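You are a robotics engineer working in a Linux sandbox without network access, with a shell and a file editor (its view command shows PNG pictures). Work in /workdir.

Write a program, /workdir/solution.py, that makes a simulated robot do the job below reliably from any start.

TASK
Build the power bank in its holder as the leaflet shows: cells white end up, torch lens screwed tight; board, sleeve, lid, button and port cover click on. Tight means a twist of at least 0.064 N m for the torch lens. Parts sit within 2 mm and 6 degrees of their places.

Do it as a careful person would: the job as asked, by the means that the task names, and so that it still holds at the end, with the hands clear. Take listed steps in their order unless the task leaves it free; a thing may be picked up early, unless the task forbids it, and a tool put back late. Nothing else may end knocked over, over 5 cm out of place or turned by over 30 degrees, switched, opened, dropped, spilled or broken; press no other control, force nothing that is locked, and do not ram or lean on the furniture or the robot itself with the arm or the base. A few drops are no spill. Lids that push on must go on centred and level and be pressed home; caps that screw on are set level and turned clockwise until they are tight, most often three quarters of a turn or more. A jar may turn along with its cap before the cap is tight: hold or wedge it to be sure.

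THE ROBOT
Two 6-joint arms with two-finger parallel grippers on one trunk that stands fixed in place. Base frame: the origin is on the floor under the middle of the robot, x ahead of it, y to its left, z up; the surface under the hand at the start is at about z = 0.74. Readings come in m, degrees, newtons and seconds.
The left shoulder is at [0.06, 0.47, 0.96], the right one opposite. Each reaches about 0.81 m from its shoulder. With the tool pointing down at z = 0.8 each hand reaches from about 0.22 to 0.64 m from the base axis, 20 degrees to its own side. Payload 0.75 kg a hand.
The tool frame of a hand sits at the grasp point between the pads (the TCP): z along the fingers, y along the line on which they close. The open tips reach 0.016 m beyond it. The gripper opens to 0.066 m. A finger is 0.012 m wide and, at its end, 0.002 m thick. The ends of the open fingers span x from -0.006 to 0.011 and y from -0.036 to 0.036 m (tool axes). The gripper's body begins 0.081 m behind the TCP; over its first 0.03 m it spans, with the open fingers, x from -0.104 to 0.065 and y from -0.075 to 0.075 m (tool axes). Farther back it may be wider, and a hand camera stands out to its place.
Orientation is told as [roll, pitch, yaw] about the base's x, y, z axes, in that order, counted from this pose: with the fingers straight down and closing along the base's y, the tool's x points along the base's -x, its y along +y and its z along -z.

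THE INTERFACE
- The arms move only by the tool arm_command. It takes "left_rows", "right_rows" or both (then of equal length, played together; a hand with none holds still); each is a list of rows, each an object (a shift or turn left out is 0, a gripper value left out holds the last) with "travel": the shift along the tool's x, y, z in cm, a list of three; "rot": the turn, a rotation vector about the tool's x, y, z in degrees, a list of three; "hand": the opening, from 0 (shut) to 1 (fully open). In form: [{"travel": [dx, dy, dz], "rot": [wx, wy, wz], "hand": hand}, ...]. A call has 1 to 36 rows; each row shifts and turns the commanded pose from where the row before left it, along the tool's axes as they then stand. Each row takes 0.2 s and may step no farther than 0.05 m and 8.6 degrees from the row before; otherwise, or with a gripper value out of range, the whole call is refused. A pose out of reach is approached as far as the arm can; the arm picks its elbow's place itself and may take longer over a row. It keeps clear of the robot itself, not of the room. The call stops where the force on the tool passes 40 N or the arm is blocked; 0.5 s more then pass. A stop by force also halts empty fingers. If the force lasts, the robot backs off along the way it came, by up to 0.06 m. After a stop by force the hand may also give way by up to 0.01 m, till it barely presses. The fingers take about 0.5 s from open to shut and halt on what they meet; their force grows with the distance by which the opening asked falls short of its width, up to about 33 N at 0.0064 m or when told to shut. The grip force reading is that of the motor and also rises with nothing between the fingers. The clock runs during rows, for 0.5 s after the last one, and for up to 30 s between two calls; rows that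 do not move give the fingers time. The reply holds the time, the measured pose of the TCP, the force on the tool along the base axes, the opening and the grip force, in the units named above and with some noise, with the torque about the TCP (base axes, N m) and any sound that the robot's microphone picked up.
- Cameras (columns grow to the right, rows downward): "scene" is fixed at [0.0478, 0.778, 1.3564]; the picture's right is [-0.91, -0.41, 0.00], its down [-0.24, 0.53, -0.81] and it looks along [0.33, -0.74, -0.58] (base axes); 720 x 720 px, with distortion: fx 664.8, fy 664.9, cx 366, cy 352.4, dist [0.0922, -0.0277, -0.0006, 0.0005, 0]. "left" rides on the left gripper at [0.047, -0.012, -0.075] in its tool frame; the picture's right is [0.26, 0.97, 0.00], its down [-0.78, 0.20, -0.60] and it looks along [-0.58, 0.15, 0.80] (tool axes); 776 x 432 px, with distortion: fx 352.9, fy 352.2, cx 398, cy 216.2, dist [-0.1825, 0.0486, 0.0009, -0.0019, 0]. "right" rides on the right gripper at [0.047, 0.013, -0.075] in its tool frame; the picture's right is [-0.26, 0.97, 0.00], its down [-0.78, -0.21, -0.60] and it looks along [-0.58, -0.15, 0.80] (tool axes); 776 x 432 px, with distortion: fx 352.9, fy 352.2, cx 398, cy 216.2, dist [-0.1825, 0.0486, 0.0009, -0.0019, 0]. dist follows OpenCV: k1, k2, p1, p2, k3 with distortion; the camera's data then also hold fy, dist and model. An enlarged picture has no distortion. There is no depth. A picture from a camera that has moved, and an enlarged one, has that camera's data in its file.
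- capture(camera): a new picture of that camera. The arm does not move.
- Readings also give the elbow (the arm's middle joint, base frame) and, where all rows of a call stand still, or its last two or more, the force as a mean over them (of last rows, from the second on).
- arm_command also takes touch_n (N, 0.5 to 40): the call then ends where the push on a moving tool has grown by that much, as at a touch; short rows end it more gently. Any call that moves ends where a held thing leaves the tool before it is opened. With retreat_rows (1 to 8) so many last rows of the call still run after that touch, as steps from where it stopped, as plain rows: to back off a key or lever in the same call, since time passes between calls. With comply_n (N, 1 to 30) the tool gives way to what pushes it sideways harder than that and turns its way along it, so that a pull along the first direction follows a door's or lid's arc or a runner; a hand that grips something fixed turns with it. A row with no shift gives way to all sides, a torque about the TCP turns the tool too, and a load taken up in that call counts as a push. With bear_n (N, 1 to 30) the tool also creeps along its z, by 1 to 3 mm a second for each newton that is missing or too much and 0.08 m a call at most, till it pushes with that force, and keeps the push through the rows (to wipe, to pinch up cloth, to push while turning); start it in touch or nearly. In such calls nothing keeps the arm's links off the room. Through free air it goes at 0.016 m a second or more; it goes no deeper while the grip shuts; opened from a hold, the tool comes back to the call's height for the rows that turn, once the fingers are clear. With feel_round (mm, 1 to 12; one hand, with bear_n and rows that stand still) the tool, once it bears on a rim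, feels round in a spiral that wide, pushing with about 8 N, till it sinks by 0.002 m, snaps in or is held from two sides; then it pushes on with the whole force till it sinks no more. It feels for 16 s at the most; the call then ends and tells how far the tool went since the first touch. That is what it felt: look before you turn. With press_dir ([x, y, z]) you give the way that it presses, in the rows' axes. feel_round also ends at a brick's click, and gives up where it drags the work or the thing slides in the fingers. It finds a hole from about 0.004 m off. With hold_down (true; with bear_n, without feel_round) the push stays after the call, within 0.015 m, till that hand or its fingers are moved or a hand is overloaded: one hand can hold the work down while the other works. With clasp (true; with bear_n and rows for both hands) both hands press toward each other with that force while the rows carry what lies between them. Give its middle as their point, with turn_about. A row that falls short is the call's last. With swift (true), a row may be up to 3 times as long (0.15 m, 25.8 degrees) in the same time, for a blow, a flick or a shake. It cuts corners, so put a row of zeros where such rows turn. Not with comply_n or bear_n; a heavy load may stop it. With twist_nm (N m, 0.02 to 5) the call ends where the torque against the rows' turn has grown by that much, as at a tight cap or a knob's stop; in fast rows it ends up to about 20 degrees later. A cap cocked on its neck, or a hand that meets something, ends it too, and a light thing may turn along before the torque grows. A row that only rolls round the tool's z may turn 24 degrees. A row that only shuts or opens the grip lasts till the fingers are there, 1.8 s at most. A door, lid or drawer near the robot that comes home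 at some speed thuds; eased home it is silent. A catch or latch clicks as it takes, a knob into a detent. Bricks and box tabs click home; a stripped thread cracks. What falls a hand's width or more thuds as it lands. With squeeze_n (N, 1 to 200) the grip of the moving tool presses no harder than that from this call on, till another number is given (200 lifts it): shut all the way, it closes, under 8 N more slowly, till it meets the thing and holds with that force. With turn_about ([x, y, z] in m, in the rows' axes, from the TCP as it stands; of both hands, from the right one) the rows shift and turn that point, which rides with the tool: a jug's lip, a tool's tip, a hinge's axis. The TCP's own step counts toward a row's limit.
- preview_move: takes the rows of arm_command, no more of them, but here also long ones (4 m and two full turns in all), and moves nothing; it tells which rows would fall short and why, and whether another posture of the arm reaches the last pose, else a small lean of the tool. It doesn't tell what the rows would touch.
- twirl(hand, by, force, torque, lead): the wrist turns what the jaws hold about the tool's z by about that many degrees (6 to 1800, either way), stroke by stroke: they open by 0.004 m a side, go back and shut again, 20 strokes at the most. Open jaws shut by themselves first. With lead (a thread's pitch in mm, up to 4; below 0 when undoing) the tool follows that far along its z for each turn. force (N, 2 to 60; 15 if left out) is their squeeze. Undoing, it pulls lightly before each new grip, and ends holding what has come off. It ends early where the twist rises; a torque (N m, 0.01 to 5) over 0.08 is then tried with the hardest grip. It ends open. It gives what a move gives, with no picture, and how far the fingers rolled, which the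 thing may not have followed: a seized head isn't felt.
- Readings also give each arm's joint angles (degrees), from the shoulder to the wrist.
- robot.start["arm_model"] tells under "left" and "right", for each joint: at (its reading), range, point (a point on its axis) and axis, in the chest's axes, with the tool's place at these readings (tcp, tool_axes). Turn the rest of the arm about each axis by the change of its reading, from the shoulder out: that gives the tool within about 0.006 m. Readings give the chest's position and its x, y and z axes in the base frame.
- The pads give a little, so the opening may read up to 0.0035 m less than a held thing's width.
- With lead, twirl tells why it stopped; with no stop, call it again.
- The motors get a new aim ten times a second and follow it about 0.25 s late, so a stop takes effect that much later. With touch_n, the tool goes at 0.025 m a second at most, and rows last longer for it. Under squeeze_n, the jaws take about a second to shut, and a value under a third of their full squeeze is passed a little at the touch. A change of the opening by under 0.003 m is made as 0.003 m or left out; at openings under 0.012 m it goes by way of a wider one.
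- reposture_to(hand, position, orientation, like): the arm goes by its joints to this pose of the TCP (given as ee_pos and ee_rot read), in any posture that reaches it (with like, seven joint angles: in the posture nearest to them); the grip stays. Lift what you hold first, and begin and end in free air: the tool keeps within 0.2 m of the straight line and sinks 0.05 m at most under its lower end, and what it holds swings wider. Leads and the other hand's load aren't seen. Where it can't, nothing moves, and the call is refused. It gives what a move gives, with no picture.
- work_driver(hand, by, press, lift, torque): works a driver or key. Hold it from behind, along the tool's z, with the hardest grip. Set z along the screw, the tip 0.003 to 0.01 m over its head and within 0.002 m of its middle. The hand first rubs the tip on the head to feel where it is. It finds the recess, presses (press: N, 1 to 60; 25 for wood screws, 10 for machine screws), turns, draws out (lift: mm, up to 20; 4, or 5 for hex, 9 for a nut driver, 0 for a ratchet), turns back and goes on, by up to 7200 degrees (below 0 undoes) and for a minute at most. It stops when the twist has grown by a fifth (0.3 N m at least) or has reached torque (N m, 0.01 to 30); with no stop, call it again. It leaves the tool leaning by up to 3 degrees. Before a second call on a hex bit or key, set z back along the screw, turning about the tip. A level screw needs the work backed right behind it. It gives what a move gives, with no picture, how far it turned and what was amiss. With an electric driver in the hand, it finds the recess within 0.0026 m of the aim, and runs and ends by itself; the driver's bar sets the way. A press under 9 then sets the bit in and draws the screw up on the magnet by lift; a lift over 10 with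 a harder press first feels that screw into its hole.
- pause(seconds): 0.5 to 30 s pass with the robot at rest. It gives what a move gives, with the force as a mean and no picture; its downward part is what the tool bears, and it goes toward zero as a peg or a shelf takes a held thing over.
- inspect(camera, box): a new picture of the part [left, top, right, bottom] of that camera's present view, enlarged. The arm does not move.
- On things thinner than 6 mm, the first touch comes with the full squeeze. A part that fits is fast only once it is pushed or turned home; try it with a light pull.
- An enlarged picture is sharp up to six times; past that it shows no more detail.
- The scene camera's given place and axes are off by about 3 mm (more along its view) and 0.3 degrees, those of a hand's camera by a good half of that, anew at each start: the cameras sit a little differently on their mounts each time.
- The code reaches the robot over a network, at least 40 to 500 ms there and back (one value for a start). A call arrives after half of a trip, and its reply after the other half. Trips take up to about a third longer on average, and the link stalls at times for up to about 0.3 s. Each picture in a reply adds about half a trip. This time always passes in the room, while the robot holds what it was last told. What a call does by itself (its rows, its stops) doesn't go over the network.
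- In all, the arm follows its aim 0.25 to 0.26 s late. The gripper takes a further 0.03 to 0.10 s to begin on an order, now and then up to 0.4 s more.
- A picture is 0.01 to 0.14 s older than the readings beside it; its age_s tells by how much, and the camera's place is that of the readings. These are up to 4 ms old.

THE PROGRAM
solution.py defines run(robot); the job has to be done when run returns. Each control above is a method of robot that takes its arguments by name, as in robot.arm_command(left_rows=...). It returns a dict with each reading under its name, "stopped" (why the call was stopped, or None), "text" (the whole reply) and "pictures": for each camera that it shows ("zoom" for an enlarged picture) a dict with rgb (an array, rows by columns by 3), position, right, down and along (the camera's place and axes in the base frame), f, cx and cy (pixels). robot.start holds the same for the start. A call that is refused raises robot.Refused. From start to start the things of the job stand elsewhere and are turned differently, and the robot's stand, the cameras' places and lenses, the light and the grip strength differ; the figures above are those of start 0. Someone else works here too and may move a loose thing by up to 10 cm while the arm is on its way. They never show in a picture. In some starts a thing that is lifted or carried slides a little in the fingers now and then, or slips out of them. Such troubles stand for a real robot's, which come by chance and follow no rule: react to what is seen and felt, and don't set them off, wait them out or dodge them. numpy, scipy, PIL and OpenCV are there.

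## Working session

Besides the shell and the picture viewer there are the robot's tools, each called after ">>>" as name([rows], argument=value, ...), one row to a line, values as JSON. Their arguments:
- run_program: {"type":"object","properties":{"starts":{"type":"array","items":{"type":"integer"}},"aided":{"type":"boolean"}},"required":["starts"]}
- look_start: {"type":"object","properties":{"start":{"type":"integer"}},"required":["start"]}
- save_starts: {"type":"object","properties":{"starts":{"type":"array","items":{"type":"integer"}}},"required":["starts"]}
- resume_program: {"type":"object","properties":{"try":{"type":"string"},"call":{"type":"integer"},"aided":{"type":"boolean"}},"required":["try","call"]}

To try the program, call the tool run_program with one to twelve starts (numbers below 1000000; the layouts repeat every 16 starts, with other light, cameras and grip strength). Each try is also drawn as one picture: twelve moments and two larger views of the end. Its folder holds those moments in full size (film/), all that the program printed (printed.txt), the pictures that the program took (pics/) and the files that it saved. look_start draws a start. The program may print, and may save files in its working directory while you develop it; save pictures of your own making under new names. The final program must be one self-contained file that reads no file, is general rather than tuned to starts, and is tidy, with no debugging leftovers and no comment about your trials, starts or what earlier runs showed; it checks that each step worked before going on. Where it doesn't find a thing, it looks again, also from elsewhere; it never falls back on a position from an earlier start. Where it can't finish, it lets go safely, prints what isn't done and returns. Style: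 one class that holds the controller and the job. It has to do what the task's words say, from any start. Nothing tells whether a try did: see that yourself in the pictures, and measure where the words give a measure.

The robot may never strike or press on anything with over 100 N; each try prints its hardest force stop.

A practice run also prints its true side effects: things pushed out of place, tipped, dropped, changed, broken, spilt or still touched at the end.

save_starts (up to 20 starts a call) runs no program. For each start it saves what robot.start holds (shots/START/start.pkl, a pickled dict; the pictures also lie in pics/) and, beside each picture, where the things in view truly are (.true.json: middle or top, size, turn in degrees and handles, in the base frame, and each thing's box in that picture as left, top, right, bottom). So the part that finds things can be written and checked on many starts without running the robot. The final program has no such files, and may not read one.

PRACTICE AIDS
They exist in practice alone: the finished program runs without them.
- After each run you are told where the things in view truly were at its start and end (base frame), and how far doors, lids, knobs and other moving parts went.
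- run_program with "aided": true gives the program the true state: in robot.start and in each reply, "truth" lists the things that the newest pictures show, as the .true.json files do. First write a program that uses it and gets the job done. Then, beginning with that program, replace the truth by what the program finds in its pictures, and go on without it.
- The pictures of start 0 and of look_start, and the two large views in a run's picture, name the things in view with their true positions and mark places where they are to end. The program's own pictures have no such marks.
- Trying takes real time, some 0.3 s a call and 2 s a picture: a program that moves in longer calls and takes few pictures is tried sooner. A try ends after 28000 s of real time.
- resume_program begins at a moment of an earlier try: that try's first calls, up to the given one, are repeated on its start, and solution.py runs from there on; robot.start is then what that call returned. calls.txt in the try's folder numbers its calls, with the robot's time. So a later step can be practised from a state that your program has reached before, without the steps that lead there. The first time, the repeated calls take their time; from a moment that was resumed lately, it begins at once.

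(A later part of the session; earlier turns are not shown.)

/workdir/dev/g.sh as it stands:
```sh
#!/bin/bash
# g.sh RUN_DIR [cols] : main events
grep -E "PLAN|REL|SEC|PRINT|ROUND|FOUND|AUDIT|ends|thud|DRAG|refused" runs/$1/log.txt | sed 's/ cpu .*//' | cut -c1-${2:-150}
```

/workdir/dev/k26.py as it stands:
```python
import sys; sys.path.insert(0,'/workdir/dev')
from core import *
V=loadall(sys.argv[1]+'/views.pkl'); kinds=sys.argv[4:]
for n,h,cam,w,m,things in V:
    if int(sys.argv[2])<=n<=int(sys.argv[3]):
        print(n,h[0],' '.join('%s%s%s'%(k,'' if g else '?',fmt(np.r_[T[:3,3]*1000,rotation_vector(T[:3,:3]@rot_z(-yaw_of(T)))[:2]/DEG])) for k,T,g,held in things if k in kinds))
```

>>> run_program(starts=[96,97,98,99,100,101,102,103,104,105,106,107])

```text
start 96: the program ran to its end; ended at 1282 s after 696 calls; force stops 0; side effects: none; picture: runs/032_start96/film.png
truly, at the start (base frame, m): blue contact plate middle [0.34, -0.058, 0.752], turned -89.0 degrees; deep cell frame middle [0.35, 0.19, 0.752], turned -177.0 degrees; round cell middle [0.535, 0.416, 0.776], turned -88.0 degrees; round cell middle [0.536, 0.38, 0.776], turned -88.0 degrees; round cell middle [0.537, 0.344, 0.776], turned -88.0 degrees; round cell middle [0.538, 0.308, 0.776], turned -88.0 degrees; round cell middle [0.55, 0.151, 0.772], turned 78.0 degrees; round cell middle [0.347, 0.423, 0.772], turned -90.0 degrees; round cell middle [0.356, 0.298, 0.772], turned 173.0 degrees; round cell middle [0.499, 0.343, 0.776], turned -88.0 degrees; round cell middle [0.5, 0.307, 0.776], turned -88.0 degrees; round cell middle [0.378, 0.129, 0.772], turned 15.0 degrees; shallow cell frame middle [0.323, -0.335, 0.746], turned -71.0 degrees; red contact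 plate middle [0.428, -0.056, 0.756], turned -89.0 degrees; charger board middle [0.516, -0.054, 0.754], turned -89.0 degrees; power bank sleeve middle [0.536, -0.285, 0.781], turned 13.0 degrees
truly, at the end (base frame, m): power bank sleeve middle [0.478, 0.1, 0.793], turned 90.0 degrees; power bank lid middle [0.478, 0.1, 0.839], turned -90.0 degrees; power button middle [0.478, 0.112, 0.844], turned -122.0 degrees; port cover middle [0.478, 0.065, 0.844], turned 91.0 degrees; torch lens middle [0.478, 0.138, 0.85], turned -100.0 degrees; mended phone middle [0.378, -0.435, 0.748], turned -86.0 degrees; return box left front ear middle [0.379, -0.525, 0.741], turned to -0.0 degrees (shut 90.0, open 0.0); travel charger middle [0.508, -0.435, 0.751], turned -98.0 degrees; return box left side middle [0.466, -0.525, 0.741], turned to 0.0 degrees (shut 90.0, open 0.0); display rest middle [0.438, 0.56, 0.745], turned -90.0 degrees; cell rack middle [0.512, 0.345, 0.749], turned -89.0 degrees; cracked display middle [0.493, 0.598, 0.753], turned -90.0 degrees; return box inner wall middle [0.328, -0.66, 0.741], turned to -0.0 degrees (shut 90.0, open 0.0); return box wall top middle [0.354, -0.66, 0.741], turned to -0.0 degrees (shut 90.0, open 0.0); return box left back ear middle [0.551, -0.525, 0.741], turned to 0.0 degrees (shut 90.0, open 0.0); return box front wall middle [0.381, -0.66, 0.741], turned to -0.0 degrees (shut 90.0, open 0.0)
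truly, parts that move: return box left front ear turns from 90 (shut) to 0 (open) degrees: -0 at the start, -0 to -0 on the way, -0 at the end; return box left side turns from 90 (shut) to 0 (open) degrees: 0 at the start, 0 to 0 on the way, 0 at the end; return box inner wall turns from 90 (shut) to 0 (open) degrees: -0 at the start, -0 to -0 on the way, -0 at the end; return box wall top turns from 90 (shut) to 0 (open) degrees: -0 at the start, -0 to -0 on the way, -0 at the end; return box left back ear turns from 90 (shut) to 0 (open) degrees: 0 at the start, 0 to 0 on the way, 0 at the end; return box front wall turns from 90 (shut) to 0 (open) degrees: -0 at the start, -0 to -0 on the way, -0 at the end
The power bank is built.

start 97: the program ran to its end; ended at 1776 s after 910 calls; force stops 0; side effects: none; picture: runs/032_start97/film.png
truly, at the start (base frame, m): blue contact plate middle [0.401, -0.06, 0.752], turned -94.0 degrees; deep cell frame middle [0.407, 0.142, 0.752], turned -98.0 degrees; round cell middle [0.557, 0.377, 0.776], turned -90.0 degrees; round cell middle [0.557, 0.341, 0.776], turned -90.0 degrees; round cell middle [0.557, 0.305, 0.776], turned -90.0 degrees; round cell middle [0.557, 0.269, 0.776], turned -90.0 degrees; round cell middle [0.588, 0.192, 0.772], turned 165.0 degrees; round cell middle [0.419, 0.412, 0.772], turned 161.0 degrees; round cell middle [0.458, 0.241, 0.772], turned -157.0 degrees; round cell middle [0.519, 0.305, 0.776], turned -90.0 degrees; round cell middle [0.519, 0.269, 0.776], turned -90.0 degrees; round cell middle [0.519, 0.233, 0.776], turned -90.0 degrees; shallow cell frame middle [0.442, -0.353, 0.746], turned 15.0 degrees; red contact plate middle [0.489, -0.066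, 0.756], turned -94.0 degrees; charger board middle [0.709, -0.255, 0.747], turned 106.0 degrees; power bank sleeve middle [0.576, -0.25, 0.781], turned -75.0 degrees
truly, at the end (base frame, m): power bank sleeve middle [0.528, 0.1, 0.793], turned -90.0 degrees; power bank lid middle [0.528, 0.1, 0.839], turned -90.0 degrees; power button middle [0.528, 0.112, 0.844], turned 84.0 degrees; port cover middle [0.528, 0.065, 0.844], turned 90.0 degrees; torch lens middle [0.528, 0.138, 0.85], turned -115.0 degrees; mended phone middle [0.428, -0.435, 0.748], turned -86.0 degrees; return box left front ear middle [0.429, -0.525, 0.741], turned to -0.0 degrees (shut 90.0, open 0.0); cell rack middle [0.53, 0.307, 0.749], turned -91.0 degrees; display rest middle [0.488, 0.56, 0.745], turned -90.0 degrees; return box left side middle [0.516, -0.525, 0.741], turned to 0.0 degrees (shut 90.0, open 0.0); travel charger middle [0.558, -0.435, 0.751], turned -98.0 degrees; return box inner wall middle [0.378, -0.66, 0.741], turned to -0.0 degrees (shut 90.0, open 0.0); return box wall top middle [0.404, -0.66, 0.741], turned to -0.0 degrees (shut 90.0, open 0.0); return box front wall middle [0.431, -0.66, 0.741], turned to -0.0 degrees (shut 90.0, open 0.0); cracked display middle [0.543, 0.598, 0.753], turned -90.0 degrees; return box left back ear middle [0.601, -0.525, 0.741], turned to 0.0 degrees (shut 90.0, open 0.0)
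truly, parts that move: return box left front ear turns from 90 (shut) to 0 (open) degrees: -0 at the start, -0 to -0 on the way, -0 at the end; return box left side turns from 90 (shut) to 0 (open) degrees: 0 at the start, 0 to 0 on the way, 0 at the end; return box inner wall turns from 90 (shut) to 0 (open) degrees: -0 at the start, -0 to -0 on the way, -0 at the end; return box wall top turns from 90 (shut) to 0 (open) degrees: -0 at the start, -0 to -0 on the way, -0 at the end; return box front wall turns from 90 (shut) to 0 (open) degrees: -0 at the start, -0 to -0 on the way, -0 at the end; return box left back ear turns from 90 (shut) to 0 (open) degrees: 0 at the start, 0 to 0 on the way, 0 at the end
Trying again: the shallow isn't where it should be.
The power bank is built.

start 98: the program ran to its end; ended at 1387 s after 786 calls; force stops 0; side effects: none; picture: runs/032_start98/film.png
truly, at the start (base frame, m): blue contact plate middle [0.3, -0.075, 0.752], turned -90.0 degrees; deep cell frame middle [0.345, 0.075, 0.752], turned -75.0 degrees; round cell middle [0.441, 0.39, 0.776], turned -87.0 degrees; round cell middle [0.443, 0.354, 0.776], turned -87.0 degrees; round cell middle [0.445, 0.318, 0.776], turned -87.0 degrees; round cell middle [0.447, 0.282, 0.776], turned -87.0 degrees; round cell middle [0.499, 0.211, 0.772], turned 57.0 degrees; round cell middle [0.278, 0.304, 0.772], turned 49.0 degrees; round cell middle [0.405, 0.352, 0.776], turned -87.0 degrees; round cell middle [0.407, 0.316, 0.776], turned -87.0 degrees; round cell middle [0.409, 0.28, 0.776], turned -87.0 degrees; round cell middle [0.359, 0.185, 0.772], turned -136.0 degrees; shallow cell frame middle [0.337, -0.236, 0.746], turned 96.0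 degrees; red contact plate middle [0.388, -0.075, 0.756], turned -90.0 degrees; charger board middle [0.486, -0.133, 0.752], turned -62.0 degrees; power bank sleeve middle [0.552, -0.269, 0.781], turned -87.0 degrees
truly, at the end (base frame, m): power bank sleeve middle [0.428, 0.1, 0.793], turned -90.0 degrees; power bank lid middle [0.428, 0.1, 0.839], turned -90.0 degrees; power button middle [0.428, 0.112, 0.844], turned 101.0 degrees; port cover middle [0.428, 0.065, 0.844], turned 90.0 degrees; torch lens middle [0.428, 0.138, 0.85], turned -103.0 degrees; mended phone middle [0.328, -0.435, 0.748], turned -86.0 degrees; return box left front ear middle [0.329, -0.525, 0.741], turned to -0.0 degrees (shut 90.0, open 0.0); cell rack middle [0.418, 0.319, 0.749], turned -87.0 degrees; travel charger middle [0.458, -0.435, 0.751], turned -98.0 degrees; return box left side middle [0.416, -0.525, 0.741], turned to 0.0 degrees (shut 90.0, open 0.0); display rest middle [0.388, 0.56, 0.745], turned -90.0 degrees; cracked display middle [0.443, 0.598, 0.753], turned -90.0 degrees; return box left back ear middle [0.501, -0.525, 0.741], turned to 0.0 degrees (shut 90.0, open 0.0); return box front wall middle [0.331, -0.66, 0.741], turned to -0.0 degrees (shut 90.0, open 0.0); return box wall top middle [0.304, -0.66, 0.741], turned to -0.0 degrees (shut 90.0, open 0.0); return box inner wall middle [0.278, -0.66, 0.741], turned to -0.0 degrees (shut 90.0, open 0.0)
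truly, parts that move: return box left front ear turns from 90 (shut) to 0 (open) degrees: -0 at the start, -0 to -0 on the way, -0 at the end; return box left side turns from 90 (shut) to 0 (open) degrees: 0 at the start, 0 to 0 on the way, 0 at the end; return box left back ear turns from 90 (shut) to 0 (open) degrees: 0 at the start, 0 to 0 on the way, 0 at the end; return box front wall turns from 90 (shut) to 0 (open) degrees: -0 at the start, -0 to -0 on the way, -0 at the end; return box wall top turns from 90 (shut) to 0 (open) degrees: -0 at the start, -0 to -0 on the way, -0 at the end; return box inner wall turns from 90 (shut) to 0 (open) degrees: -0 at the start, -0 to -0 on the way, -0 at the end
The power bank is built.

start 99: the program ran to its end; ended at 2301 s after 1230 calls; force stops 0; side effects: pb bung is still touched; picture: runs/032_start99/film.png
truly, at the start (base frame, m): blue contact plate middle [0.335, -0.127, 0.752], turned -83.0 degrees; deep cell frame middle [0.363, 0.258, 0.752], turned -174.0 degrees; round cell middle [0.485, 0.394, 0.772], turned 17.0 degrees; round cell middle [0.507, 0.291, 0.776], turned -90.0 degrees; round cell middle [0.507, 0.255, 0.776], turned -90.0 degrees; round cell middle [0.507, 0.219, 0.776], turned -90.0 degrees; round cell middle [0.543, 0.14, 0.772], turned 117.0 degrees; round cell middle [0.469, 0.327, 0.776], turned -90.0 degrees; round cell middle [0.469, 0.291, 0.776], turned -90.0 degrees; round cell middle [0.469, 0.255, 0.776], turned -90.0 degrees; round cell middle [0.469, 0.219, 0.776], turned -90.0 degrees; round cell middle [0.396, 0.066, 0.772], turned 110.0 degrees; shallow cell frame middle [0.348, -0.319, 0.746], turned 114.0 degrees; red contact plate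 middle [0.422, -0.116, 0.756], turned -83.0 degrees; charger board middle [0.486, -0.129, 0.752], turned 109.0 degrees; power bank sleeve middle [0.628, -0.261, 0.781], turned -90.0 degrees
truly, at the end (base frame, m): power bank sleeve middle [0.478, 0.05, 0.793], turned -90.0 degrees; power bank lid middle [0.478, 0.05, 0.839], turned -90.0 degrees; power button middle [0.305, 0.019, 0.745], turned -20.0 degrees; port cover middle [0.478, 0.016, 0.848], turned -90.0 degrees; torch lens middle [0.478, 0.088, 0.85], turned -127.0 degrees; power bank base middle [0.478, 0.05, 0.752], turned -90.0 degrees; plate rest middle [0.426, -0.114, 0.745], turned -83.0 degrees; power bank leaflet middle [0.678, 0.062, 0.873], turned -91.0 degrees; mended phone middle [0.378, -0.485, 0.748], turned -86.0 degrees; cell rack middle [0.473, 0.261, 0.749], turned -90.0 degrees; return box left front ear middle [0.379, -0.575, 0.741], turned to -0.0 degrees (shut 90.0, open 0.0); travel charger middle [0.508, -0.485, 0.751], turned -98.0 degrees; return box left side middle [0.466, -0.575, 0.741], turned to 0.0 degrees (shut 90.0, open 0.0); return box left back ear middle [0.551, -0.575, 0.741], turned to 0.0 degrees (shut 90.0, open 0.0); return box inner wall middle [0.328, -0.71, 0.741], turned to -0.0 degrees (shut 90.0, open 0.0); return box wall top middle [0.354, -0.71, 0.741], turned to -0.0 degrees (shut 90.0, open 0.0)
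truly, parts that move: return box left front ear turns from 90 (shut) to 0 (open) degrees: -0 at the start, -0 to -0 on the way, -0 at the end; return box left side turns from 90 (shut) to 0 (open) degrees: 0 at the start, 0 to 0 on the way, 0 at the end; return box left back ear turns from 90 (shut) to 0 (open) degrees: 0 at the start, 0 to 0 on the way, 0 at the end; return box inner wall turns from 90 (shut) to 0 (open) degrees: -0 at the start, -0 to -0 on the way, -0 at the end; return box wall top turns from 90 (shut) to 0 (open) degrees: -0 at the start, -0 to -0 on the way, -0 at the end
Trying again: the deep isn't where it should be.
Trying again: the deep left the fingers.
Trying again: the cell left the fingers.
Trying again: the cell left the fingers.
Trying again: the cover left the fingers.
Trying again: the cover isn't where it should be.
Trying again: no hand can bring the cover to its place.
Trying again: no hand can bring the cover to its place.
FAILED at 1230 2298s

start 100: the program ran to its end; ended at 1431 s after 807 calls; force stops 0; side effects: none; picture: runs/032_start100/film.png
truly, at the start (base frame, m): blue contact plate middle [0.377, -0.16, 0.752], turned -89.0 degrees; deep cell frame middle [0.424, -0.013, 0.752], turned 133.0 degrees; round cell middle [0.579, 0.263, 0.776], turned -91.0 degrees; round cell middle [0.579, 0.227, 0.776], turned -91.0 degrees; round cell middle [0.578, 0.191, 0.776], turned -91.0 degrees; round cell middle [0.578, 0.155, 0.776], turned -91.0 degrees; round cell middle [0.599, 0.055, 0.772], turned -38.0 degrees; round cell middle [0.393, 0.201, 0.772], turned -138.0 degrees; round cell middle [0.363, 0.247, 0.772], turned -24.0 degrees; round cell middle [0.54, 0.191, 0.776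], turned -91.0 degrees; round cell middle [0.54, 0.155, 0.776], turned -91.0 degrees; round cell middle [0.469, 0.124, 0.772], turned 18.0 degrees; shallow cell frame middle [0.408, -0.366, 0.746], turned 68.0 degrees; red contact plate middle [0.465, -0.159, 0.756], turned -89.0 degrees; charger board middle [0.711, -0.322, 0.747], turned 72.0 degrees; power bank sleeve middle [0.574, -0.345, 0.781], turned -95.0 degrees
truly, at the end (base frame, m): power bank sleeve middle [0.528, 0.0, 0.793], turned -90.0 degrees; power bank lid middle [0.528, 0.0, 0.839], turned -90.0 degrees; power button middle [0.528, 0.012, 0.844], turned 34.0 degrees; port cover middle [0.528, -0.035, 0.844], turned 90.0 degrees; torch lens middle [0.528, 0.038, 0.85], turned 71.0 degrees; mended phone middle [0.428, -0.535, 0.748], turned -86.0 degrees; display rest middle [0.488, 0.46, 0.745], turned -90.0 degrees; cracked display middle [0.543, 0.498, 0.753], turned -90.0 degrees; return box left front ear middle [0.429, -0.625, 0.741], turned to -0.0 degrees (shut 90.0, open 0.0); keypad middle [0.493, 0.62, 0.771], turned -90.0 degrees; travel charger middle [0.558, -0.535, 0.751], turned -98.0 degrees; front cover middle [0.518, 0.62, 0.768], turned -90.0 degrees; new display middle [0.539, 0.62, 0.768], turned -90.0 degrees; display bezel middle [0.543, 0.62, 0.769], turned -90.0 degrees; return box left side middle [0.516, -0.625, 0.741], turned to 0.0 degrees (shut 90.0, open 0.0); plate rest middle [0.465, -0.159, 0.745], turned -89.0 degrees
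truly, parts that move: return box left front ear turns from 90 (shut) to 0 (open) degrees: -0 at the start, -0 to -0 on the way, -0 at the end; return box left side turns from 90 (shut) to 0 (open) degrees: 0 at the start, 0 to 0 on the way, 0 at the end
The power bank is built.

start 101: the program ran to its end; ended at 1327 s after 802 calls; force stops 0; side effects: none; picture: runs/032_start101/film.png
truly, at the start (base frame, m): blue contact plate middle [0.38, -0.025, 0.752], turned -93.0 degrees; deep cell frame middle [0.435, 0.125, 0.752], turned -90.0 degrees; round cell middle [0.56, 0.421, 0.776], turned -88.0 degrees; round cell middle [0.561, 0.385, 0.776], turned -88.0 degrees; round cell middle [0.562, 0.349, 0.776], turned -88.0 degrees; round cell middle [0.611, 0.321, 0.772], turned -161.0 degrees; round cell middle [0.601, 0.208, 0.772], turned -85.0 degrees; round cell middle [0.464, 0.314, 0.772], turned -121.0 degrees; round cell middle [0.36, 0.28, 0.772], turned -112.0 degrees; round cell middle [0.524, 0.348, 0.776], turned -88.0 degrees; round cell middle [0.525, 0.312, 0.776], turned -88.0 degrees; round cell middle [0.442, 0.229, 0.772], turned 80.0 degrees; shallow cell frame middle [0.408, -0.186, 0.746], turned -120.0 degrees; red contact plate middle [0.468, -0.03, 0.756], turned -93.0 degrees; charger board middle [0.59, 0.11, 0.747], turned 84.0 degrees; power bank sleeve middle [0.679, -0.2, 0.781], turned -161.0 degrees
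truly, at the end (base frame, m): power bank sleeve middle [0.528, 0.15, 0.793], turned -90.0 degrees; power bank lid middle [0.528, 0.15, 0.839], turned -90.0 degrees; power button middle [0.528, 0.162, 0.844], turned 138.0 degrees; port cover middle [0.528, 0.115, 0.844], turned 90.0 degrees; torch lens middle [0.528, 0.188, 0.85], turned -112.0 degrees; mended phone middle [0.428, -0.385, 0.748], turned -86.0 degrees; return box left front ear middle [0.429, -0.475, 0.741], turned to -0.0 degrees (shut 90.0, open 0.0); return box inner wall middle [0.378, -0.61, 0.741], turned to -0.0 degrees (shut 90.0, open 0.0); return box left side middle [0.516, -0.475, 0.741], turned to 0.0 degrees (shut 90.0, open 0.0); cell rack middle [0.536, 0.35, 0.749], turned -89.0 degrees; return box wall top middle [0.404, -0.61, 0.741], turned to -0.0 degrees (shut 90.0, open 0.0); return box front wall middle [0.431, -0.61, 0.741], turned to -0.0 degrees (shut 90.0, open 0.0); travel charger middle [0.558, -0.385, 0.751], turned -98.0 degrees; display rest middle [0.488, 0.61, 0.745], turned -90.0 degrees; return box middle [0.516, -0.61, 0.741], turned -90.0 degrees; return box left back ear middle [0.601, -0.475, 0.741], turned to 0.0 degrees (shut 90.0, open 0.0)
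truly, parts that move: return box left front ear turns from 90 (shut) to 0 (open) degrees: -0 at the start, -0 to -0 on the way, -0 at the end; return box inner wall turns from 90 (shut) to 0 (open) degrees: -0 at the start, -0 to -0 on the way, -0 at the end; return box left side turns from 90 (shut) to 0 (open) degrees: 0 at the start, 0 to 0 on the way, 0 at the end; return box wall top turns from 90 (shut) to 0 (open) degrees: -0 at the start, -0 to -0 on the way, -0 at the end; return box front wall turns from 90 (shut) to 0 (open) degrees: -0 at the start, -0 to -0 on the way, -0 at the end; return box left back ear turns from 90 (shut) to 0 (open) degrees: 0 at the start, 0 to 0 on the way, 0 at the end
Trying again: the shallow isn't where it should be.
The power bank is built.

start 102: the program ran to its end; ended at 1212 s after 709 calls; force stops 0; side effects: none; picture: runs/032_start102/film.png
truly, at the start (base frame, m): blue contact plate middle [0.358, -0.076, 0.752], turned -86.0 degrees; deep cell frame middle [0.37, 0.14, 0.752], turned 28.0 degrees; round cell middle [0.5, 0.37, 0.776], turned -93.0 degrees; round cell middle [0.498, 0.334, 0.776], turned -93.0 degrees; round cell middle [0.496, 0.298, 0.776], turned -93.0 degrees; round cell middle [0.558, 0.23, 0.772], turned -78.0 degrees; round cell middle [0.546, 0.173, 0.772], turned 139.0 degrees; round cell middle [0.485, 0.427, 0.772], turned -19.0 degrees; round cell middle [0.321, 0.256, 0.772], turned 12.0 degrees; round cell middle [0.458, 0.301, 0.776], turned -93.0 degrees; round cell middle [0.456, 0.265, 0.776], turned -93.0 degrees; round cell middle [0.345, 0.061, 0.772], turned -179.0 degrees; shallow cell frame middle [0.372, -0.229, 0.746], turned 18.0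 degrees; red contact plate middle [0.445, -0.07, 0.756], turned -86.0 degrees; charger board middle [0.533, -0.064, 0.754], turned -86.0 degrees; power bank sleeve middle [0.622, -0.255, 0.781], turned 105.0 degrees
truly, at the end (base frame, m): power bank sleeve middle [0.478, 0.1, 0.793], turned 90.0 degrees; power bank lid middle [0.478, 0.1, 0.839], turned -90.0 degrees; power button middle [0.478, 0.112, 0.844], turned 117.0 degrees; port cover middle [0.478, 0.065, 0.844], turned 90.0 degrees; torch lens middle [0.478, 0.138, 0.85], turned -91.0 degrees; mended phone middle [0.378, -0.435, 0.748], turned -86.0 degrees; return box left front ear middle [0.379, -0.525, 0.741], turned to -0.0 degrees (shut 90.0, open 0.0); travel charger middle [0.508, -0.435, 0.751], turned -98.0 degrees; cell rack middle [0.467, 0.302, 0.749], turned -94.0 degrees; return box left side middle [0.466, -0.525, 0.741], turned to 0.0 degrees (shut 90.0, open 0.0); display rest middle [0.438, 0.56, 0.745], turned -90.0 degrees; cracked display middle [0.493, 0.598, 0.753], turned -90.0 degrees; return box inner wall middle [0.328, -0.66, 0.741], turned to -0.0 degrees (shut 90.0, open 0.0); return box wall top middle [0.354, -0.66, 0.741], turned to -0.0 degrees (shut 90.0, open 0.0); return box left back ear middle [0.551, -0.525, 0.741], turned to 0.0 degrees (shut 90.0, open 0.0); return box front wall middle [0.381, -0.66, 0.741], turned to -0.0 degrees (shut 90.0, open 0.0)
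truly, parts that move: return box left front ear turns from 90 (shut) to 0 (open) degrees: -0 at the start, -0 to -0 on the way, -0 at the end; return box left side turns from 90 (shut) to 0 (open) degrees: 0 at the start, 0 to 0 on the way, 0 at the end; return box inner wall turns from 90 (shut) to 0 (open) degrees: -0 at the start, -0 to -0 on the way, -0 at the end; return box wall top turns from 90 (shut) to 0 (open) degrees: -0 at the start, -0 to -0 on the way, -0 at the end; return box left back ear turns from 90 (shut) to 0 (open) degrees: 0 at the start, 0 to 0 on the way, 0 at the end; return box front wall turns from 90 (shut) to 0 (open) degrees: -0 at the start, -0 to -0 on the way, -0 at the end
The power bank is built.

start 103: the program ran to its end; ended at 2236 s after 1415 calls; force stops 0; side effects: none; picture: runs/032_start103/film.png
truly, at the start (base frame, m): blue contact plate middle [0.456, -0.14, 0.752], turned -90.0 degrees; deep cell frame middle [0.469, 0.1, 0.752], turned -29.0 degrees; round cell middle [0.607, 0.327, 0.776], turned -90.0 degrees; round cell middle [0.607, 0.291, 0.776], turned -90.0 degrees; round cell middle [0.607, 0.255, 0.776], turned -90.0 degrees; round cell middle [0.607, 0.219, 0.776], turned -90.0 degrees; round cell middle [0.659, 0.185, 0.772], turned -157.0 degrees; round cell middle [0.493, 0.254, 0.772], turned -18.0 degrees; round cell middle [0.569, 0.291, 0.776], turned -90.0 degrees; round cell middle [0.569, 0.255, 0.776], turned -90.0 degrees; round cell middle [0.569, 0.219, 0.776], turned -90.0 degrees; round cell middle [0.569, 0.183, 0.776], turned -90.0 degrees; shallow cell frame middle [0.452, -0.376, 0.746], turned 133.0 degrees; red contact plate middle [0.544,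 -0.14, 0.756], turned -90.0 degrees; charger board middle [0.632, -0.14, 0.754], turned -90.0 degrees; power bank sleeve middle [0.579, -0.298, 0.781], turned 176.0 degrees
truly, at the end (base frame, m): deep cell frame middle [0.579, 0.049, 0.762], turned -90.0 degrees; round cell middle [0.569, 0.07, 0.783], turned -123.0 degrees; round cell middle [0.569, 0.049, 0.783], turned -146.0 degrees; round cell middle [0.569, 0.091, 0.783], turned -146.0 degrees; round cell middle [0.569, 0.007, 0.783], turned -56.0 degrees; round cell middle [0.569, 0.028, 0.783], turned -124.0 degrees; round cell middle [0.59, 0.091, 0.783], turned -145.0 degrees; shallow cell frame middle [0.579, 0.049, 0.813], turned -90.0 degrees; red contact plate middle [0.571, 0.045, 0.823], turned -92.0 degrees; charger board middle [0.571, 0.045, 0.831], turned -92.0 degrees; power bank sleeve middle [0.398, 0.04, 0.781], turned -75.0 degrees; power bank lid middle [0.436, -0.26, 0.751], turned 10.0 degrees; power button middle [0.522, -0.017, 0.745], turned -10.0 degrees; port cover middle [0.472, 0.178, 0.744], turned -110.0 degrees; torch lens middle [0.443, 0.341, 0.746], turned -84.0 degrees; mended phone middle [0.478, -0.485, 0.748], turned -86.0 degrees
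Trying again: the cell left the fingers.
Trying again: the cell left the fingers.
Trying again: no hand can bring the cell to its place.
Trying again: the sleeve doesn't go on.
Trying again: the sleeve doesn't go in.
Trying again: the sleeve doesn't go in.
Trying again: the sleeve doesn't go in.
Trying again: the sleeve doesn't go in.
Trying again: the sleeve doesn't go in.
Trying again: the sleeve doesn't go in.
Trying again: no hand can bring the sleeve to its place.
Giving up: the sleeve couldn't be fitted. Not fitted: sleeve, lid, lens, cover, button.

start 104: the program ran to its end; ended at 1384 s after 805 calls; force stops 0; side effects: none; picture: runs/032_start104/film.png
truly, at the start (base frame, m): blue contact plate middle [0.34, -0.206, 0.752], turned -90.0 degrees; deep cell frame middle [0.386, -0.053, 0.752], turned -120.0 degrees; round cell middle [0.572, 0.223, 0.772], turned -5.0 degrees; round cell middle [0.471, 0.164, 0.776], turned -89.0 degrees; round cell middle [0.472, 0.128, 0.776], turned -89.0 degrees; round cell middle [0.472, 0.092, 0.776], turned -89.0 degrees; round cell middle [0.547, 0.092, 0.772], turned 13.0 degrees; round cell middle [0.304, 0.239, 0.772], turned 127.0 degrees; round cell middle [0.404, 0.164, 0.772], turned -21.0 degrees; round cell middle [0.434, 0.127, 0.776], turned -89.0 degrees; round cell middle [0.434, 0.091, 0.776], turned -89.0 degrees; round cell middle [0.435, 0.055, 0.776], turned -89.0 degrees; shallow cell frame middle [0.329, -0.371, 0.746], turned 61.0 degrees; red contact plate middle [0.428, -0.207, 0.756], turned -90.0 degrees; charger board middle [0.516, -0.207, 0.754], turned -90.0 degrees; power bank sleeve middle [0.619, -0.44, 0.781], turned 61.0 degrees
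truly, at the end (base frame, m): power bank sleeve middle [0.478, -0.05, 0.793], turned 90.0 degrees; power bank lid middle [0.478, -0.05, 0.839], turned -90.0 degrees; power button middle [0.478, -0.038, 0.844], turned -73.0 degrees; port cover middle [0.478, -0.085, 0.844], turned -90.0 degrees; torch lens middle [0.478, -0.012, 0.85], turned 110.0 degrees; display rest middle [0.438, 0.41, 0.745], turned -90.0 degrees; keypad middle [0.443, 0.57, 0.771], turned -90.0 degrees; cracked display middle [0.493, 0.448, 0.753], turned -90.0 degrees; mended phone middle [0.378, -0.585, 0.748], turned -86.0 degrees; front cover middle [0.468, 0.57, 0.768], turned -90.0 degrees; new display middle [0.489, 0.57, 0.768], turned -90.0 degrees; display bezel middle [0.493, 0.57, 0.769], turned -90.0 degrees; plate rest middle [0.428, -0.207, 0.745], turned -90.0 degrees; travel charger middle [0.508, -0.585, 0.751], turned -98.0 degrees; return box left front ear middle [0.379, -0.675, 0.741], turned to -0.0 degrees (shut 90.0, open 0.0); return box left side middle [0.466, -0.675, 0.741], turned to 0.0 degrees (shut 90.0, open 0.0)
truly, parts that move: return box left front ear turns from 90 (shut) to 0 (open) degrees: -0 at the start, -0 to -0 on the way, -0 at the end; return box left side turns from 90 (shut) to 0 (open) degrees: 0 at the start, 0 to 0 on the way, 0 at the end
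The power bank is built.

start 105: the program ran to its end; ended at 1409 s after 809 calls; force stops 0; side effects: none; picture: runs/032_start105/film.png
truly, at the start (base frame, m): blue contact plate middle [0.35, -0.075, 0.752], turned -90.0 degrees; deep cell frame middle [0.299, 0.122, 0.752], turned -91.0 degrees; round cell middle [0.502, 0.377, 0.776], turned -91.0 degrees; round cell middle [0.501, 0.341, 0.776], turned -91.0 degrees; round cell middle [0.5, 0.305, 0.776], turned -91.0 degrees; round cell middle [0.55, 0.268, 0.772], turned 168.0 degrees; round cell middle [0.557, 0.089, 0.772], turned 131.0 degrees; round cell middle [0.327, 0.446, 0.772], turned -178.0 degrees; round cell middle [0.384, 0.224, 0.772], turned -102.0 degrees; round cell middle [0.462, 0.306, 0.776], turned -91.0 degrees; round cell middle [0.462, 0.27, 0.776], turned -91.0 degrees; round cell middle [0.375, 0.103, 0.772], turned -36.0 degrees; shallow cell frame middle [0.42, -0.243, 0.746], turned 161.0 degrees; red contact plate middle [0.438, -0.075, 0.756], turned -90.0 degrees; charger board middle [0.556, -0.192, 0.747], turned 20.0 degrees; power bank sleeve middle [0.64, -0.272, 0.781], turned -178.0 degrees
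truly, at the end (base frame, m): power bank sleeve middle [0.478, 0.1, 0.793], turned -90.0 degrees; power bank lid middle [0.478, 0.1, 0.839], turned -90.0 degrees; power button middle [0.478, 0.112, 0.844], turned -110.0 degrees; port cover middle [0.478, 0.065, 0.844], turned 90.0 degrees; torch lens middle [0.478, 0.138, 0.85], turned 112.0 degrees; mended phone middle [0.378, -0.435, 0.748], turned -86.0 degrees; return box left front ear middle [0.379, -0.525, 0.741], turned to -0.0 degrees (shut 90.0, open 0.0); cell rack middle [0.474, 0.307, 0.749], turned -91.0 degrees; travel charger middle [0.508, -0.435, 0.751], turned -98.0 degrees; return box left side middle [0.466, -0.525, 0.741], turned to 0.0 degrees (shut 90.0, open 0.0); display rest middle [0.438, 0.56, 0.745], turned -90.0 degrees; return box inner wall middle [0.328, -0.66, 0.741], turned to -0.0 degrees (shut 90.0, open 0.0); return box wall top middle [0.354, -0.66, 0.741], turned to -0.0 degrees (shut 90.0, open 0.0); return box front wall middle [0.381, -0.66, 0.741], turned to -0.0 degrees (shut 90.0, open 0.0); return box left back ear middle [0.551, -0.525, 0.741], turned to 0.0 degrees (shut 90.0, open 0.0); return box middle [0.466, -0.66, 0.741], turned -90.0 degrees
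truly, parts that move: return box left front ear turns from 90 (shut) to 0 (open) degrees: -0 at the start, -0 to -0 on the way, -0 at the end; return box left side turns from 90 (shut) to 0 (open) degrees: 0 at the start, 0 to 0 on the way, 0 at the end; return box inner wall turns from 90 (shut) to 0 (open) degrees: -0 at the start, -0 to -0 on the way, -0 at the end; return box wall top turns from 90 (shut) to 0 (open) degrees: -0 at the start, -0 to -0 on the way, -0 at the end; return box front wall turns from 90 (shut) to 0 (open) degrees: -0 at the start, -0 to -0 on the way, -0 at the end; return box left back ear turns from 90 (shut) to 0 (open) degrees: 0 at the start, 0 to 0 on the way, 0 at the end
Trying again: the shallow isn't where it should be.
Trying again: the fingers missed the cover.
Trying again: the fingers missed the cover.
The power bank is built.

start 106: the program ran to its end; ended at 1627 s after 878 calls; force stops 0; side effects: none; picture: runs/032_start106/film.png
truly, at the start (base frame, m): blue contact plate middle [0.455, -0.047, 0.752], turned -89.0 degrees; deep cell frame middle [0.473, 0.113, 0.752], turned -102.0 degrees; round cell middle [0.647, 0.409, 0.776], turned -107.0 degrees; round cell middle [0.636, 0.374, 0.776], turned -107.0 degrees; round cell middle [0.626, 0.34, 0.776], turned -107.0 degrees; round cell middle [0.615, 0.305, 0.776], turned -107.0 degrees; round cell middle [0.632, 0.205, 0.772], turned -122.0 degrees; round cell middle [0.505, 0.386, 0.772], turned 137.0 degrees; round cell middle [0.482, 0.241, 0.772], turned 146.0 degrees; round cell middle [0.589, 0.351, 0.776], turned -107.0 degrees; round cell middle [0.579, 0.317, 0.776], turned -107.0 degrees; round cell middle [0.463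, 0.198, 0.772], turned -92.0 degrees; shallow cell frame middle [0.457, -0.241, 0.746], turned 160.0 degrees; red contact plate middle [0.543, -0.046, 0.756], turned -89.0 degrees; charger board middle [0.631, -0.045, 0.754], turned -89.0 degrees; power bank sleeve middle [0.666, -0.252, 0.781], turned 15.0 degrees
truly, at the end (base frame, m): power bank sleeve middle [0.578, 0.1, 0.793], turned -90.0 degrees; power bank lid middle [0.578, 0.1, 0.839], turned -90.0 degrees; power button middle [0.578, 0.112, 0.844], turned -66.0 degrees; port cover middle [0.578, 0.065, 0.844], turned -89.0 degrees; torch lens middle [0.578, 0.138, 0.85], turned -50.0 degrees; mended phone middle [0.478, -0.435, 0.748], turned -86.0 degrees; return box left front ear middle [0.479, -0.525, 0.741], turned to -0.0 degrees (shut 90.0, open 0.0); return box inner wall middle [0.428, -0.66, 0.741], turned to -0.0 degrees (shut 90.0, open 0.0); display rest middle [0.538, 0.56, 0.745], turned -90.0 degrees; return box left side middle [0.566, -0.525, 0.741], turned to 0.0 degrees (shut 90.0, open 0.0); cell rack middle [0.593, 0.348, 0.749], turned -109.0 degrees; return box wall top middle [0.454, -0.66, 0.741], turned to -0.0 degrees (shut 90.0, open 0.0); travel charger middle [0.608, -0.435, 0.751], turned -98.0 degrees; return box front wall middle [0.481, -0.66, 0.741], turned to -0.0 degrees (shut 90.0, open 0.0); cracked display middle [0.593, 0.598, 0.753], turned -90.0 degrees; return box middle [0.566, -0.66, 0.741], turned -90.0 degrees
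truly, parts that move: return box left front ear turns from 90 (shut) to 0 (open) degrees: -0 at the start, -0 to -0 on the way, -0 at the end; return box inner wall turns from 90 (shut) to 0 (open) degrees: -0 at the start, -0 to -0 on the way, -0 at the end; return box left side turns from 90 (shut) to 0 (open) degrees: 0 at the start, 0 to 0 on the way, 0 at the end; return box wall top turns from 90 (shut) to 0 (open) degrees: -0 at the start, -0 to -0 on the way, -0 at the end; return box front wall turns from 90 (shut) to 0 (open) degrees: -0 at the start, -0 to -0 on the way, -0 at the end
Trying again: the cell left the fingers.
Trying again: the cover left the fingers.
Trying again: the button isn't where it should be.
The power bank is built.

start 107: the program ran to its end; ended at 1409 s after 842 calls; force stops 0; side effects: none; picture: runs/032_start107/film.png
truly, at the start (base frame, m): blue contact plate middle [0.45, -0.025, 0.752], turned -90.0 degrees; deep cell frame middle [0.489, 0.168, 0.752], turned 115.0 degrees; round cell middle [0.645, 0.394, 0.776], turned -104.0 degrees; round cell middle [0.637, 0.359, 0.776], turned -104.0 degrees; round cell middle [0.628, 0.324, 0.776], turned -104.0 degrees; round cell middle [0.619, 0.289, 0.776], turned -104.0 degrees; round cell middle [0.61, 0.254, 0.776], turned -104.0 degrees; round cell middle [0.499, 0.491, 0.772], turned -122.0 degrees; round cell middle [0.458, 0.315, 0.772], turned -57.0 degrees; round cell middle [0.591, 0.334, 0.776], turned -104.0 degrees; round cell middle [0.582, 0.299, 0.776], turned -104.0 degrees; round cell middle [0.573, 0.264, 0.776], turned -104.0 degrees; shallow cell frame middle [0.452, -0.274, 0.746], turned -62.0 degrees; red contact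 plate middle [0.538, -0.025, 0.756], turned -90.0 degrees; charger board middle [0.44, -0.149, 0.747], turned -60.0 degrees; power bank sleeve middle [0.719, -0.163, 0.781], turned -177.0 degrees
truly, at the end (base frame, m): power bank sleeve middle [0.578, 0.15, 0.793], turned 90.0 degrees; power bank lid middle [0.578, 0.15, 0.839], turned -90.0 degrees; power button middle [0.578, 0.162, 0.844], turned 17.0 degrees; port cover middle [0.577, 0.115, 0.844], turned 90.0 degrees; torch lens middle [0.578, 0.188, 0.85], turned -104.0 degrees; mended phone middle [0.478, -0.385, 0.748], turned -86.0 degrees; return box left front ear middle [0.479, -0.475, 0.741], turned to -0.0 degrees (shut 90.0, open 0.0); return box inner wall middle [0.428, -0.61, 0.741], turned to -0.0 degrees (shut 90.0, open 0.0); return box wall top middle [0.454, -0.61, 0.741], turned to -0.0 degrees (shut 90.0, open 0.0); return box left side middle [0.566, -0.475, 0.741], turned to 0.0 degrees (shut 90.0, open 0.0); return box front wall middle [0.481, -0.61, 0.741], turned to -0.0 degrees (shut 90.0, open 0.0); travel charger middle [0.608, -0.385, 0.751], turned -98.0 degrees; cell rack middle [0.599, 0.332, 0.749], turned -106.0 degrees; display rest middle [0.538, 0.61, 0.745], turned -90.0 degrees; return box middle [0.566, -0.61, 0.741], turned -90.0 degrees; return box left back ear middle [0.651, -0.475, 0.741], turned to 0.0 degrees (shut 90.0, open 0.0)
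truly, parts that move: return box left front ear turns from 90 (shut) to 0 (open) degrees: -0 at the start, -0 to -0 on the way, -0 at the end; return box inner wall turns from 90 (shut) to 0 (open) degrees: -0 at the start, -0 to -0 on the way, -0 at the end; return box wall top turns from 90 (shut) to 0 (open) degrees: -0 at the start, -0 to -0 on the way, -0 at the end; return box left side turns from 90 (shut) to 0 (open) degrees: 0 at the start, 0 to 0 on the way, 0 at the end; return box front wall turns from 90 (shut) to 0 (open) degrees: -0 at the start, -0 to -0 on the way, -0 at the end; return box left back ear turns from 90 (shut) to 0 (open) degrees: 0 at the start, 0 to 0 on the way, 0 at the end
The power bank is built.
```

```bash
cd /workdir; cp -r src old/src_2150; dev/g.sh 032_start103 130 | sed -n '/PLAN shallow/,$p' | head -24; python3 dev/k26.py runs/032_start103 560 760 shallow red board | cut -c1-170 | head -60
```

```text
457 707s PLAN shallow [460.2 -376.6 739.9 -0.1 0.1 132.9] right relay [405.9 -40.0 740.0 0.0 0.0 75.0] cost 12.6 lean 0 at [0.0 0.
482 748s REL shallow [0.2 0.0 -0.1 0.0 0.2 0.1] 
482 748s PLAN shallow [405.9 -39.8 739.9 -0.2 0.1 75.1] left direct cost 4.9 lean 40 at [15.0 0.0 6.9]
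489 771s PLAN shallow [405.9 -39.6 739.8 -0.1 0.2 75.0] left direct cost 5.1 lean 40 at [15.0 0.0 6.9]
510 797s REL shallow [-0.3 -0.0 -0.5 0.2 0.2 -0.0] 
510 797s PLAN red [551.6 -140.8 750.5 0.1 0.4 90.0] right relay [405.9 -60.0 740.0 0.0 0.0 45.0] cost 13.1 lean -8 at [-5.0 0.0 7.
539 848s REL red [-0.7 -0.9 0.3 0.5 0.3 -0.1] 
539 848s PLAN red [406.0 -61.2 740.3 0.2 0.5 44.9] left direct cost 4.9 lean 40 at [0.0 0.0 7.3]
545 868s PLAN red [406.0 -61.2 740.3 0.2 0.5 44.9] left direct cost 5.0 lean 40 at [0.0 0.0 7.3]
565 895s REL red [-0.1 -0.7 0.8 -1.3 1.2 0.3] 
565 895s PLAN board [639.5 -140.6 746.3 0.0 -1.4 -90.0] right relay [405.8 -40.0 740.0 0.0 0.0 -105.0] cost 19.1 lean 24 at [35.0 
592 945s REL board [1.4 0.2 0.1 -0.2 -0.1 -0.1] 
592 945s PLAN board [405.7 -41.4 740.1 -0.1 0.2 -105.1] left direct cost 4.9 lean 40 at [-15.0 0.0 4.0]
599 968s PLAN board [405.5 -41.3 739.9 -0.1 0.0 -105.2] left direct cost 4.9 lean 40 at [-15.0 0.0 4.0]
628 1007s REL board [0.0 0.0 -0.5 0.3 0.3 -0.0] snapped
628 1007s SEC board True [0.0 0.0 -0.5 0.3 0.3 -0.0]
628 1007s PLAN sleeve [587.6 -298.5 739.9 0.0 -0.0 -3.7] right relay [405.9 -20.0 740.0 0.0 0.0 60.0] cost 12.4 lean 0 at [0.0 0.0
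652 1050s REL sleeve [0.3 -0.2 0.5 0.2 0.1 0.0] 
652 1050s PLAN sleeve [406.3 -19.8 740.5 -0.0 0.3 60.0] left direct cost 5.1 lean 48 at [15.0 0.0 72.7]
658 1072s PLAN sleeve [406.3 -19.7 740.3 -0.0 0.2 60.0] left direct cost 5.0 lean 48 at [15.0 0.0 72.7]
PRINT Trying again: the sleeve doesn't go on.
800 1250s REL sleeve [-0.7 0.0 0.2 -0.0 0.1 0.1] 
801 1251s ROUND sleeve [405.4 59.4 740.2 -0.1 0.1 60.1]
815 1279s FOUND [405.3 59.0 739.8 -0.0 0.2 60.1]
561 l red[584.2 49.7 821.2 -0.1 0.1] shallow[585.2 50.0 807.0 0.1 0.0] board[639.5 -140.6 746.3 0.0 -1.4]
565 l red[584.2 50.1 816.8 1.2 1.3] shallow[585.0 50.0 807.0 0.1 0.1] board[639.5 -140.6 746.3 0.0 -1.4]
572 r red?[584.3 50.1 816.8 1.2 1.3] shallow?[585.0 50.0 807.0 0.1 0.1] board[639.5 -140.6 746.2 0.0 -1.4]
574 r red?[584.3 50.1 816.8 1.2 1.3] shallow?[585.0 50.0 807.0 0.1 0.1] board[639.5 -140.7 746.2 0.0 -1.4]
576 r red?[584.3 50.1 816.8 1.2 1.3] shallow?[585.0 50.0 807.0 0.1 0.1] board[639.8 -141.0 746.6 0.0 -0.3]
581 r red?[584.3 50.1 816.8 1.2 1.3] shallow?[585.0 50.0 807.0 0.1 0.1] board[639.7 -143.9 782.2 0.2 -0.1]
584 r red?[584.3 50.1 816.8 1.2 1.3] shallow?[585.0 50.0 807.0 0.1 0.1] board[404.9 -40.8 824.2 0.2 0.3]
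586 r red?[584.3 50.1 816.8 1.2 1.3] shallow?[585.0 50.0 807.0 0.1 0.1] board[405.4 -40.3 753.4 -0.6 -1.1]
588 r red?[584.3 50.1 816.8 1.2 1.3] shallow?[585.0 50.0 807.0 0.1 0.1] board[404.9 -41.4 743.3 -0.2 0.2]
592 r red?[584.3 50.4 816.8 1.2 1.3] shallow?[585.0 50.3 807.0 0.1 0.1] board[405.7 -41.4 740.1 -0.1 0.2]
599 l red[584.5 50.5 816.5 0.5 0.3] shallow[585.1 50.5 807.0 -0.0 0.1] board[405.5 -41.3 739.9 -0.1 0.0]
602 l red?[584.5 50.5 816.5 0.5 0.3] shallow?[585.1 50.5 807.0 -0.0 0.1] board[405.5 -41.3 739.9 -0.1 -0.0]
604 l red?[584.5 50.5 816.5 0.5 0.3] shallow?[585.1 50.5 807.0 -0.0 0.1] board[405.6 -41.3 740.0 -0.0 -0.0]
606 l red?[584.5 50.5 816.5 0.5 0.3] shallow?[585.1 50.5 807.0 -0.0 0.1] board[405.5 -41.2 739.9 -0.0 0.0]
613 l red?[584.5 50.5 816.5 0.5 0.3] shallow?[585.1 50.5 807.0 -0.0 0.1] board[404.6 -41.6 774.0 0.1 0.8]
616 l red?[584.5 50.5 816.5 0.5 0.3] shallow[585.1 50.5 807.0 -0.0 0.1] board[583.5 53.1 837.2 0.3 -0.0]
618 l red?[584.5 50.5 816.5 0.5 0.3] shallow[585.1 50.5 807.0 -0.0 0.1] board[583.5 52.8 828.5 0.6 0.3]
628 l red[584.6 50.5 816.5 0.5 0.3] shallow[585.1 50.4 807.0 -0.0 0.1] board[584.7 50.4 821.6 0.3 -0.3]
635 r red?[584.6 50.5 816.5 0.5 0.3] shallow?[585.1 50.3 807.0 -0.0 0.1] board?[584.7 50.4 821.6 0.3 -0.3]
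637 r red?[584.6 50.5 816.5 0.5 0.3] shallow?[585.1 50.3 807.0 -0.0 0.1] board?[584.7 50.4 821.6 0.3 -0.3]
641 r red?[584.6 50.5 816.5 0.5 0.3] shallow?[585.1 50.3 807.0 -0.0 0.1] board?[584.7 50.4 821.6 0.3 -0.3]
644 r red[584.5 50.5 816.4 0.5 0.2] shallow?[585.1 50.4 807.0 -0.0 0.1] board[584.7 50.4 821.8 0.4 -0.2]
646 r red[584.4 50.5 816.3 0.4 0.2] shallow?[585.1 50.3 807.0 -0.0 0.1] board[584.7 50.4 821.8 0.4 -0.1]
648 r red[584.5 50.5 816.3 0.4 0.1] shallow[585.1 50.3 807.0 0.0 0.1] board?[584.7 50.4 821.8 0.4 -0.1]
652 r red[584.4 50.4 816.3 0.5 0.1] shallow?[585.1 50.3 807.0 0.0 0.1] board[584.6 50.4 821.8 0.4 -0.2]
658 l red[584.4 50.4 816.2 0.5 0.1] shallow[585.0 50.3 806.9 0.0 0.1] board[584.6 50.4 821.8 0.3 -0.2]
661 l red?[584.3 50.4 816.2 0.5 0.1] shallow?[585.0 50.3 806.9 0.0 0.1] board?[584.6 50.5 821.8 0.3 -0.3]
663 l red?[584.3 50.4 816.2 0.5 0.1] shallow?[585.0 50.3 806.9 0.0 0.1] board?[584.6 50.5 821.8 0.3 -0.3]
667 l red?[584.3 50.4 816.2 0.5 0.1] shallow?[585.0 50.3 806.9 0.0 0.1] board?[584.6 50.5 821.8 0.3 -0.3]
670 l red?[584.4 50.5 816.2 0.5 0.1] shallow[585.1 50.5 806.9 0.1 0.1] board[584.6 50.5 821.8 0.3 -0.3]
672 l red?[584.4 50.5 816.2 0.5 0.1] shallow[585.1 50.6 806.9 0.2 0.0] board[584.6 50.5 821.9 0.3 -0.4]
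680 l red[584.7 50.2 816.3 0.9 0.2] shallow[582.6 50.5 806.9 -0.1 0.1] board[584.7 50.1 821.7 -0.2 -0.0]
684 l red[584.6 50.3 816.3 0.9 0.2] shallow[582.3 50.6 806.9 -0.4 0.4] board[584.4 50.2 821.7 -0.3 0.9]
690 l red?[584.7 50.3 816.3 0.9 0.2] shallow[581.9 57.5 807.0 0.3 0.9] board[584.4 49.7 821.6 -0.0 1.3]
698 l red?[584.7 50.3 816.3 0.9 0.2] shallow?[581.9 57.5 807.0 0.3 0.9] board[583.9 49.6 821.7 -0.4 0.8]
704 l red?[584.7 50.3 816.3 0.9 0.2] shallow?[581.9 57.5 807.0 0.3 0.9] board[584.3 49.5 821.8 -0.4 1.1]
708 l red?[584.7 50.3 816.3 0.8 0.2] shallow[581.5 56.6 807.1 0.7 0.8] board[584.2 49.6 821.7 -0.2 1.4]
713 l red?[584.7 50.3 816.3 0.8 0.2] shallow?[581.5 56.6 807.1 0.7 0.8] board[582.8 49.9 822.0 -0.0 0.9]
720 l red?[584.7 50.3 816.3 0.8 0.2] shallow[581.4 56.1 807.3 0.6 2.2] board[584.0 50.0 821.7 -0.2 1.0]
726 l red?[584.7 50.3 816.3 0.8 0.2] shallow?[581.5 56.1 807.3 0.6 2.2] board[583.7 49.8 821.7 -0.2 1.0]
731 l red?[584.7 50.3 816.3 0.8 0.2] shallow[581.2 52.3 807.0 2.9 1.7] board[583.8 50.0 821.7 -0.2 1.1]
734 l red?[584.7 50.3 816.3 0.8 0.2] shallow[581.5 52.2 807.1 2.9 1.6] board[584.2 49.9 821.6 -0.1 1.1]
741 l red[590.8 55.6 816.3 0.7 0.2] shallow[581.4 52.2 807.1 2.8 1.6] board[584.2 49.7 821.7 -0.3 1.3]
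746 l red?[590.8 55.6 816.3 0.7 0.2] shallow?[581.4 52.2 807.1 2.8 1.6] board[583.8 49.8 821.8 -0.3 1.2]
753 l red[591.1 52.0 816.9 -0.1 -1.5] shallow?[581.4 52.2 807.1 2.8 1.6] board[584.2 49.6 821.7 -0.3 1.0]
758 l red[591.2 50.5 817.0 -1.0 -1.9] shallow?[581.4 52.2 807.0 2.8 1.6] board[584.2 49.5 821.8 -0.4 0.7]
```

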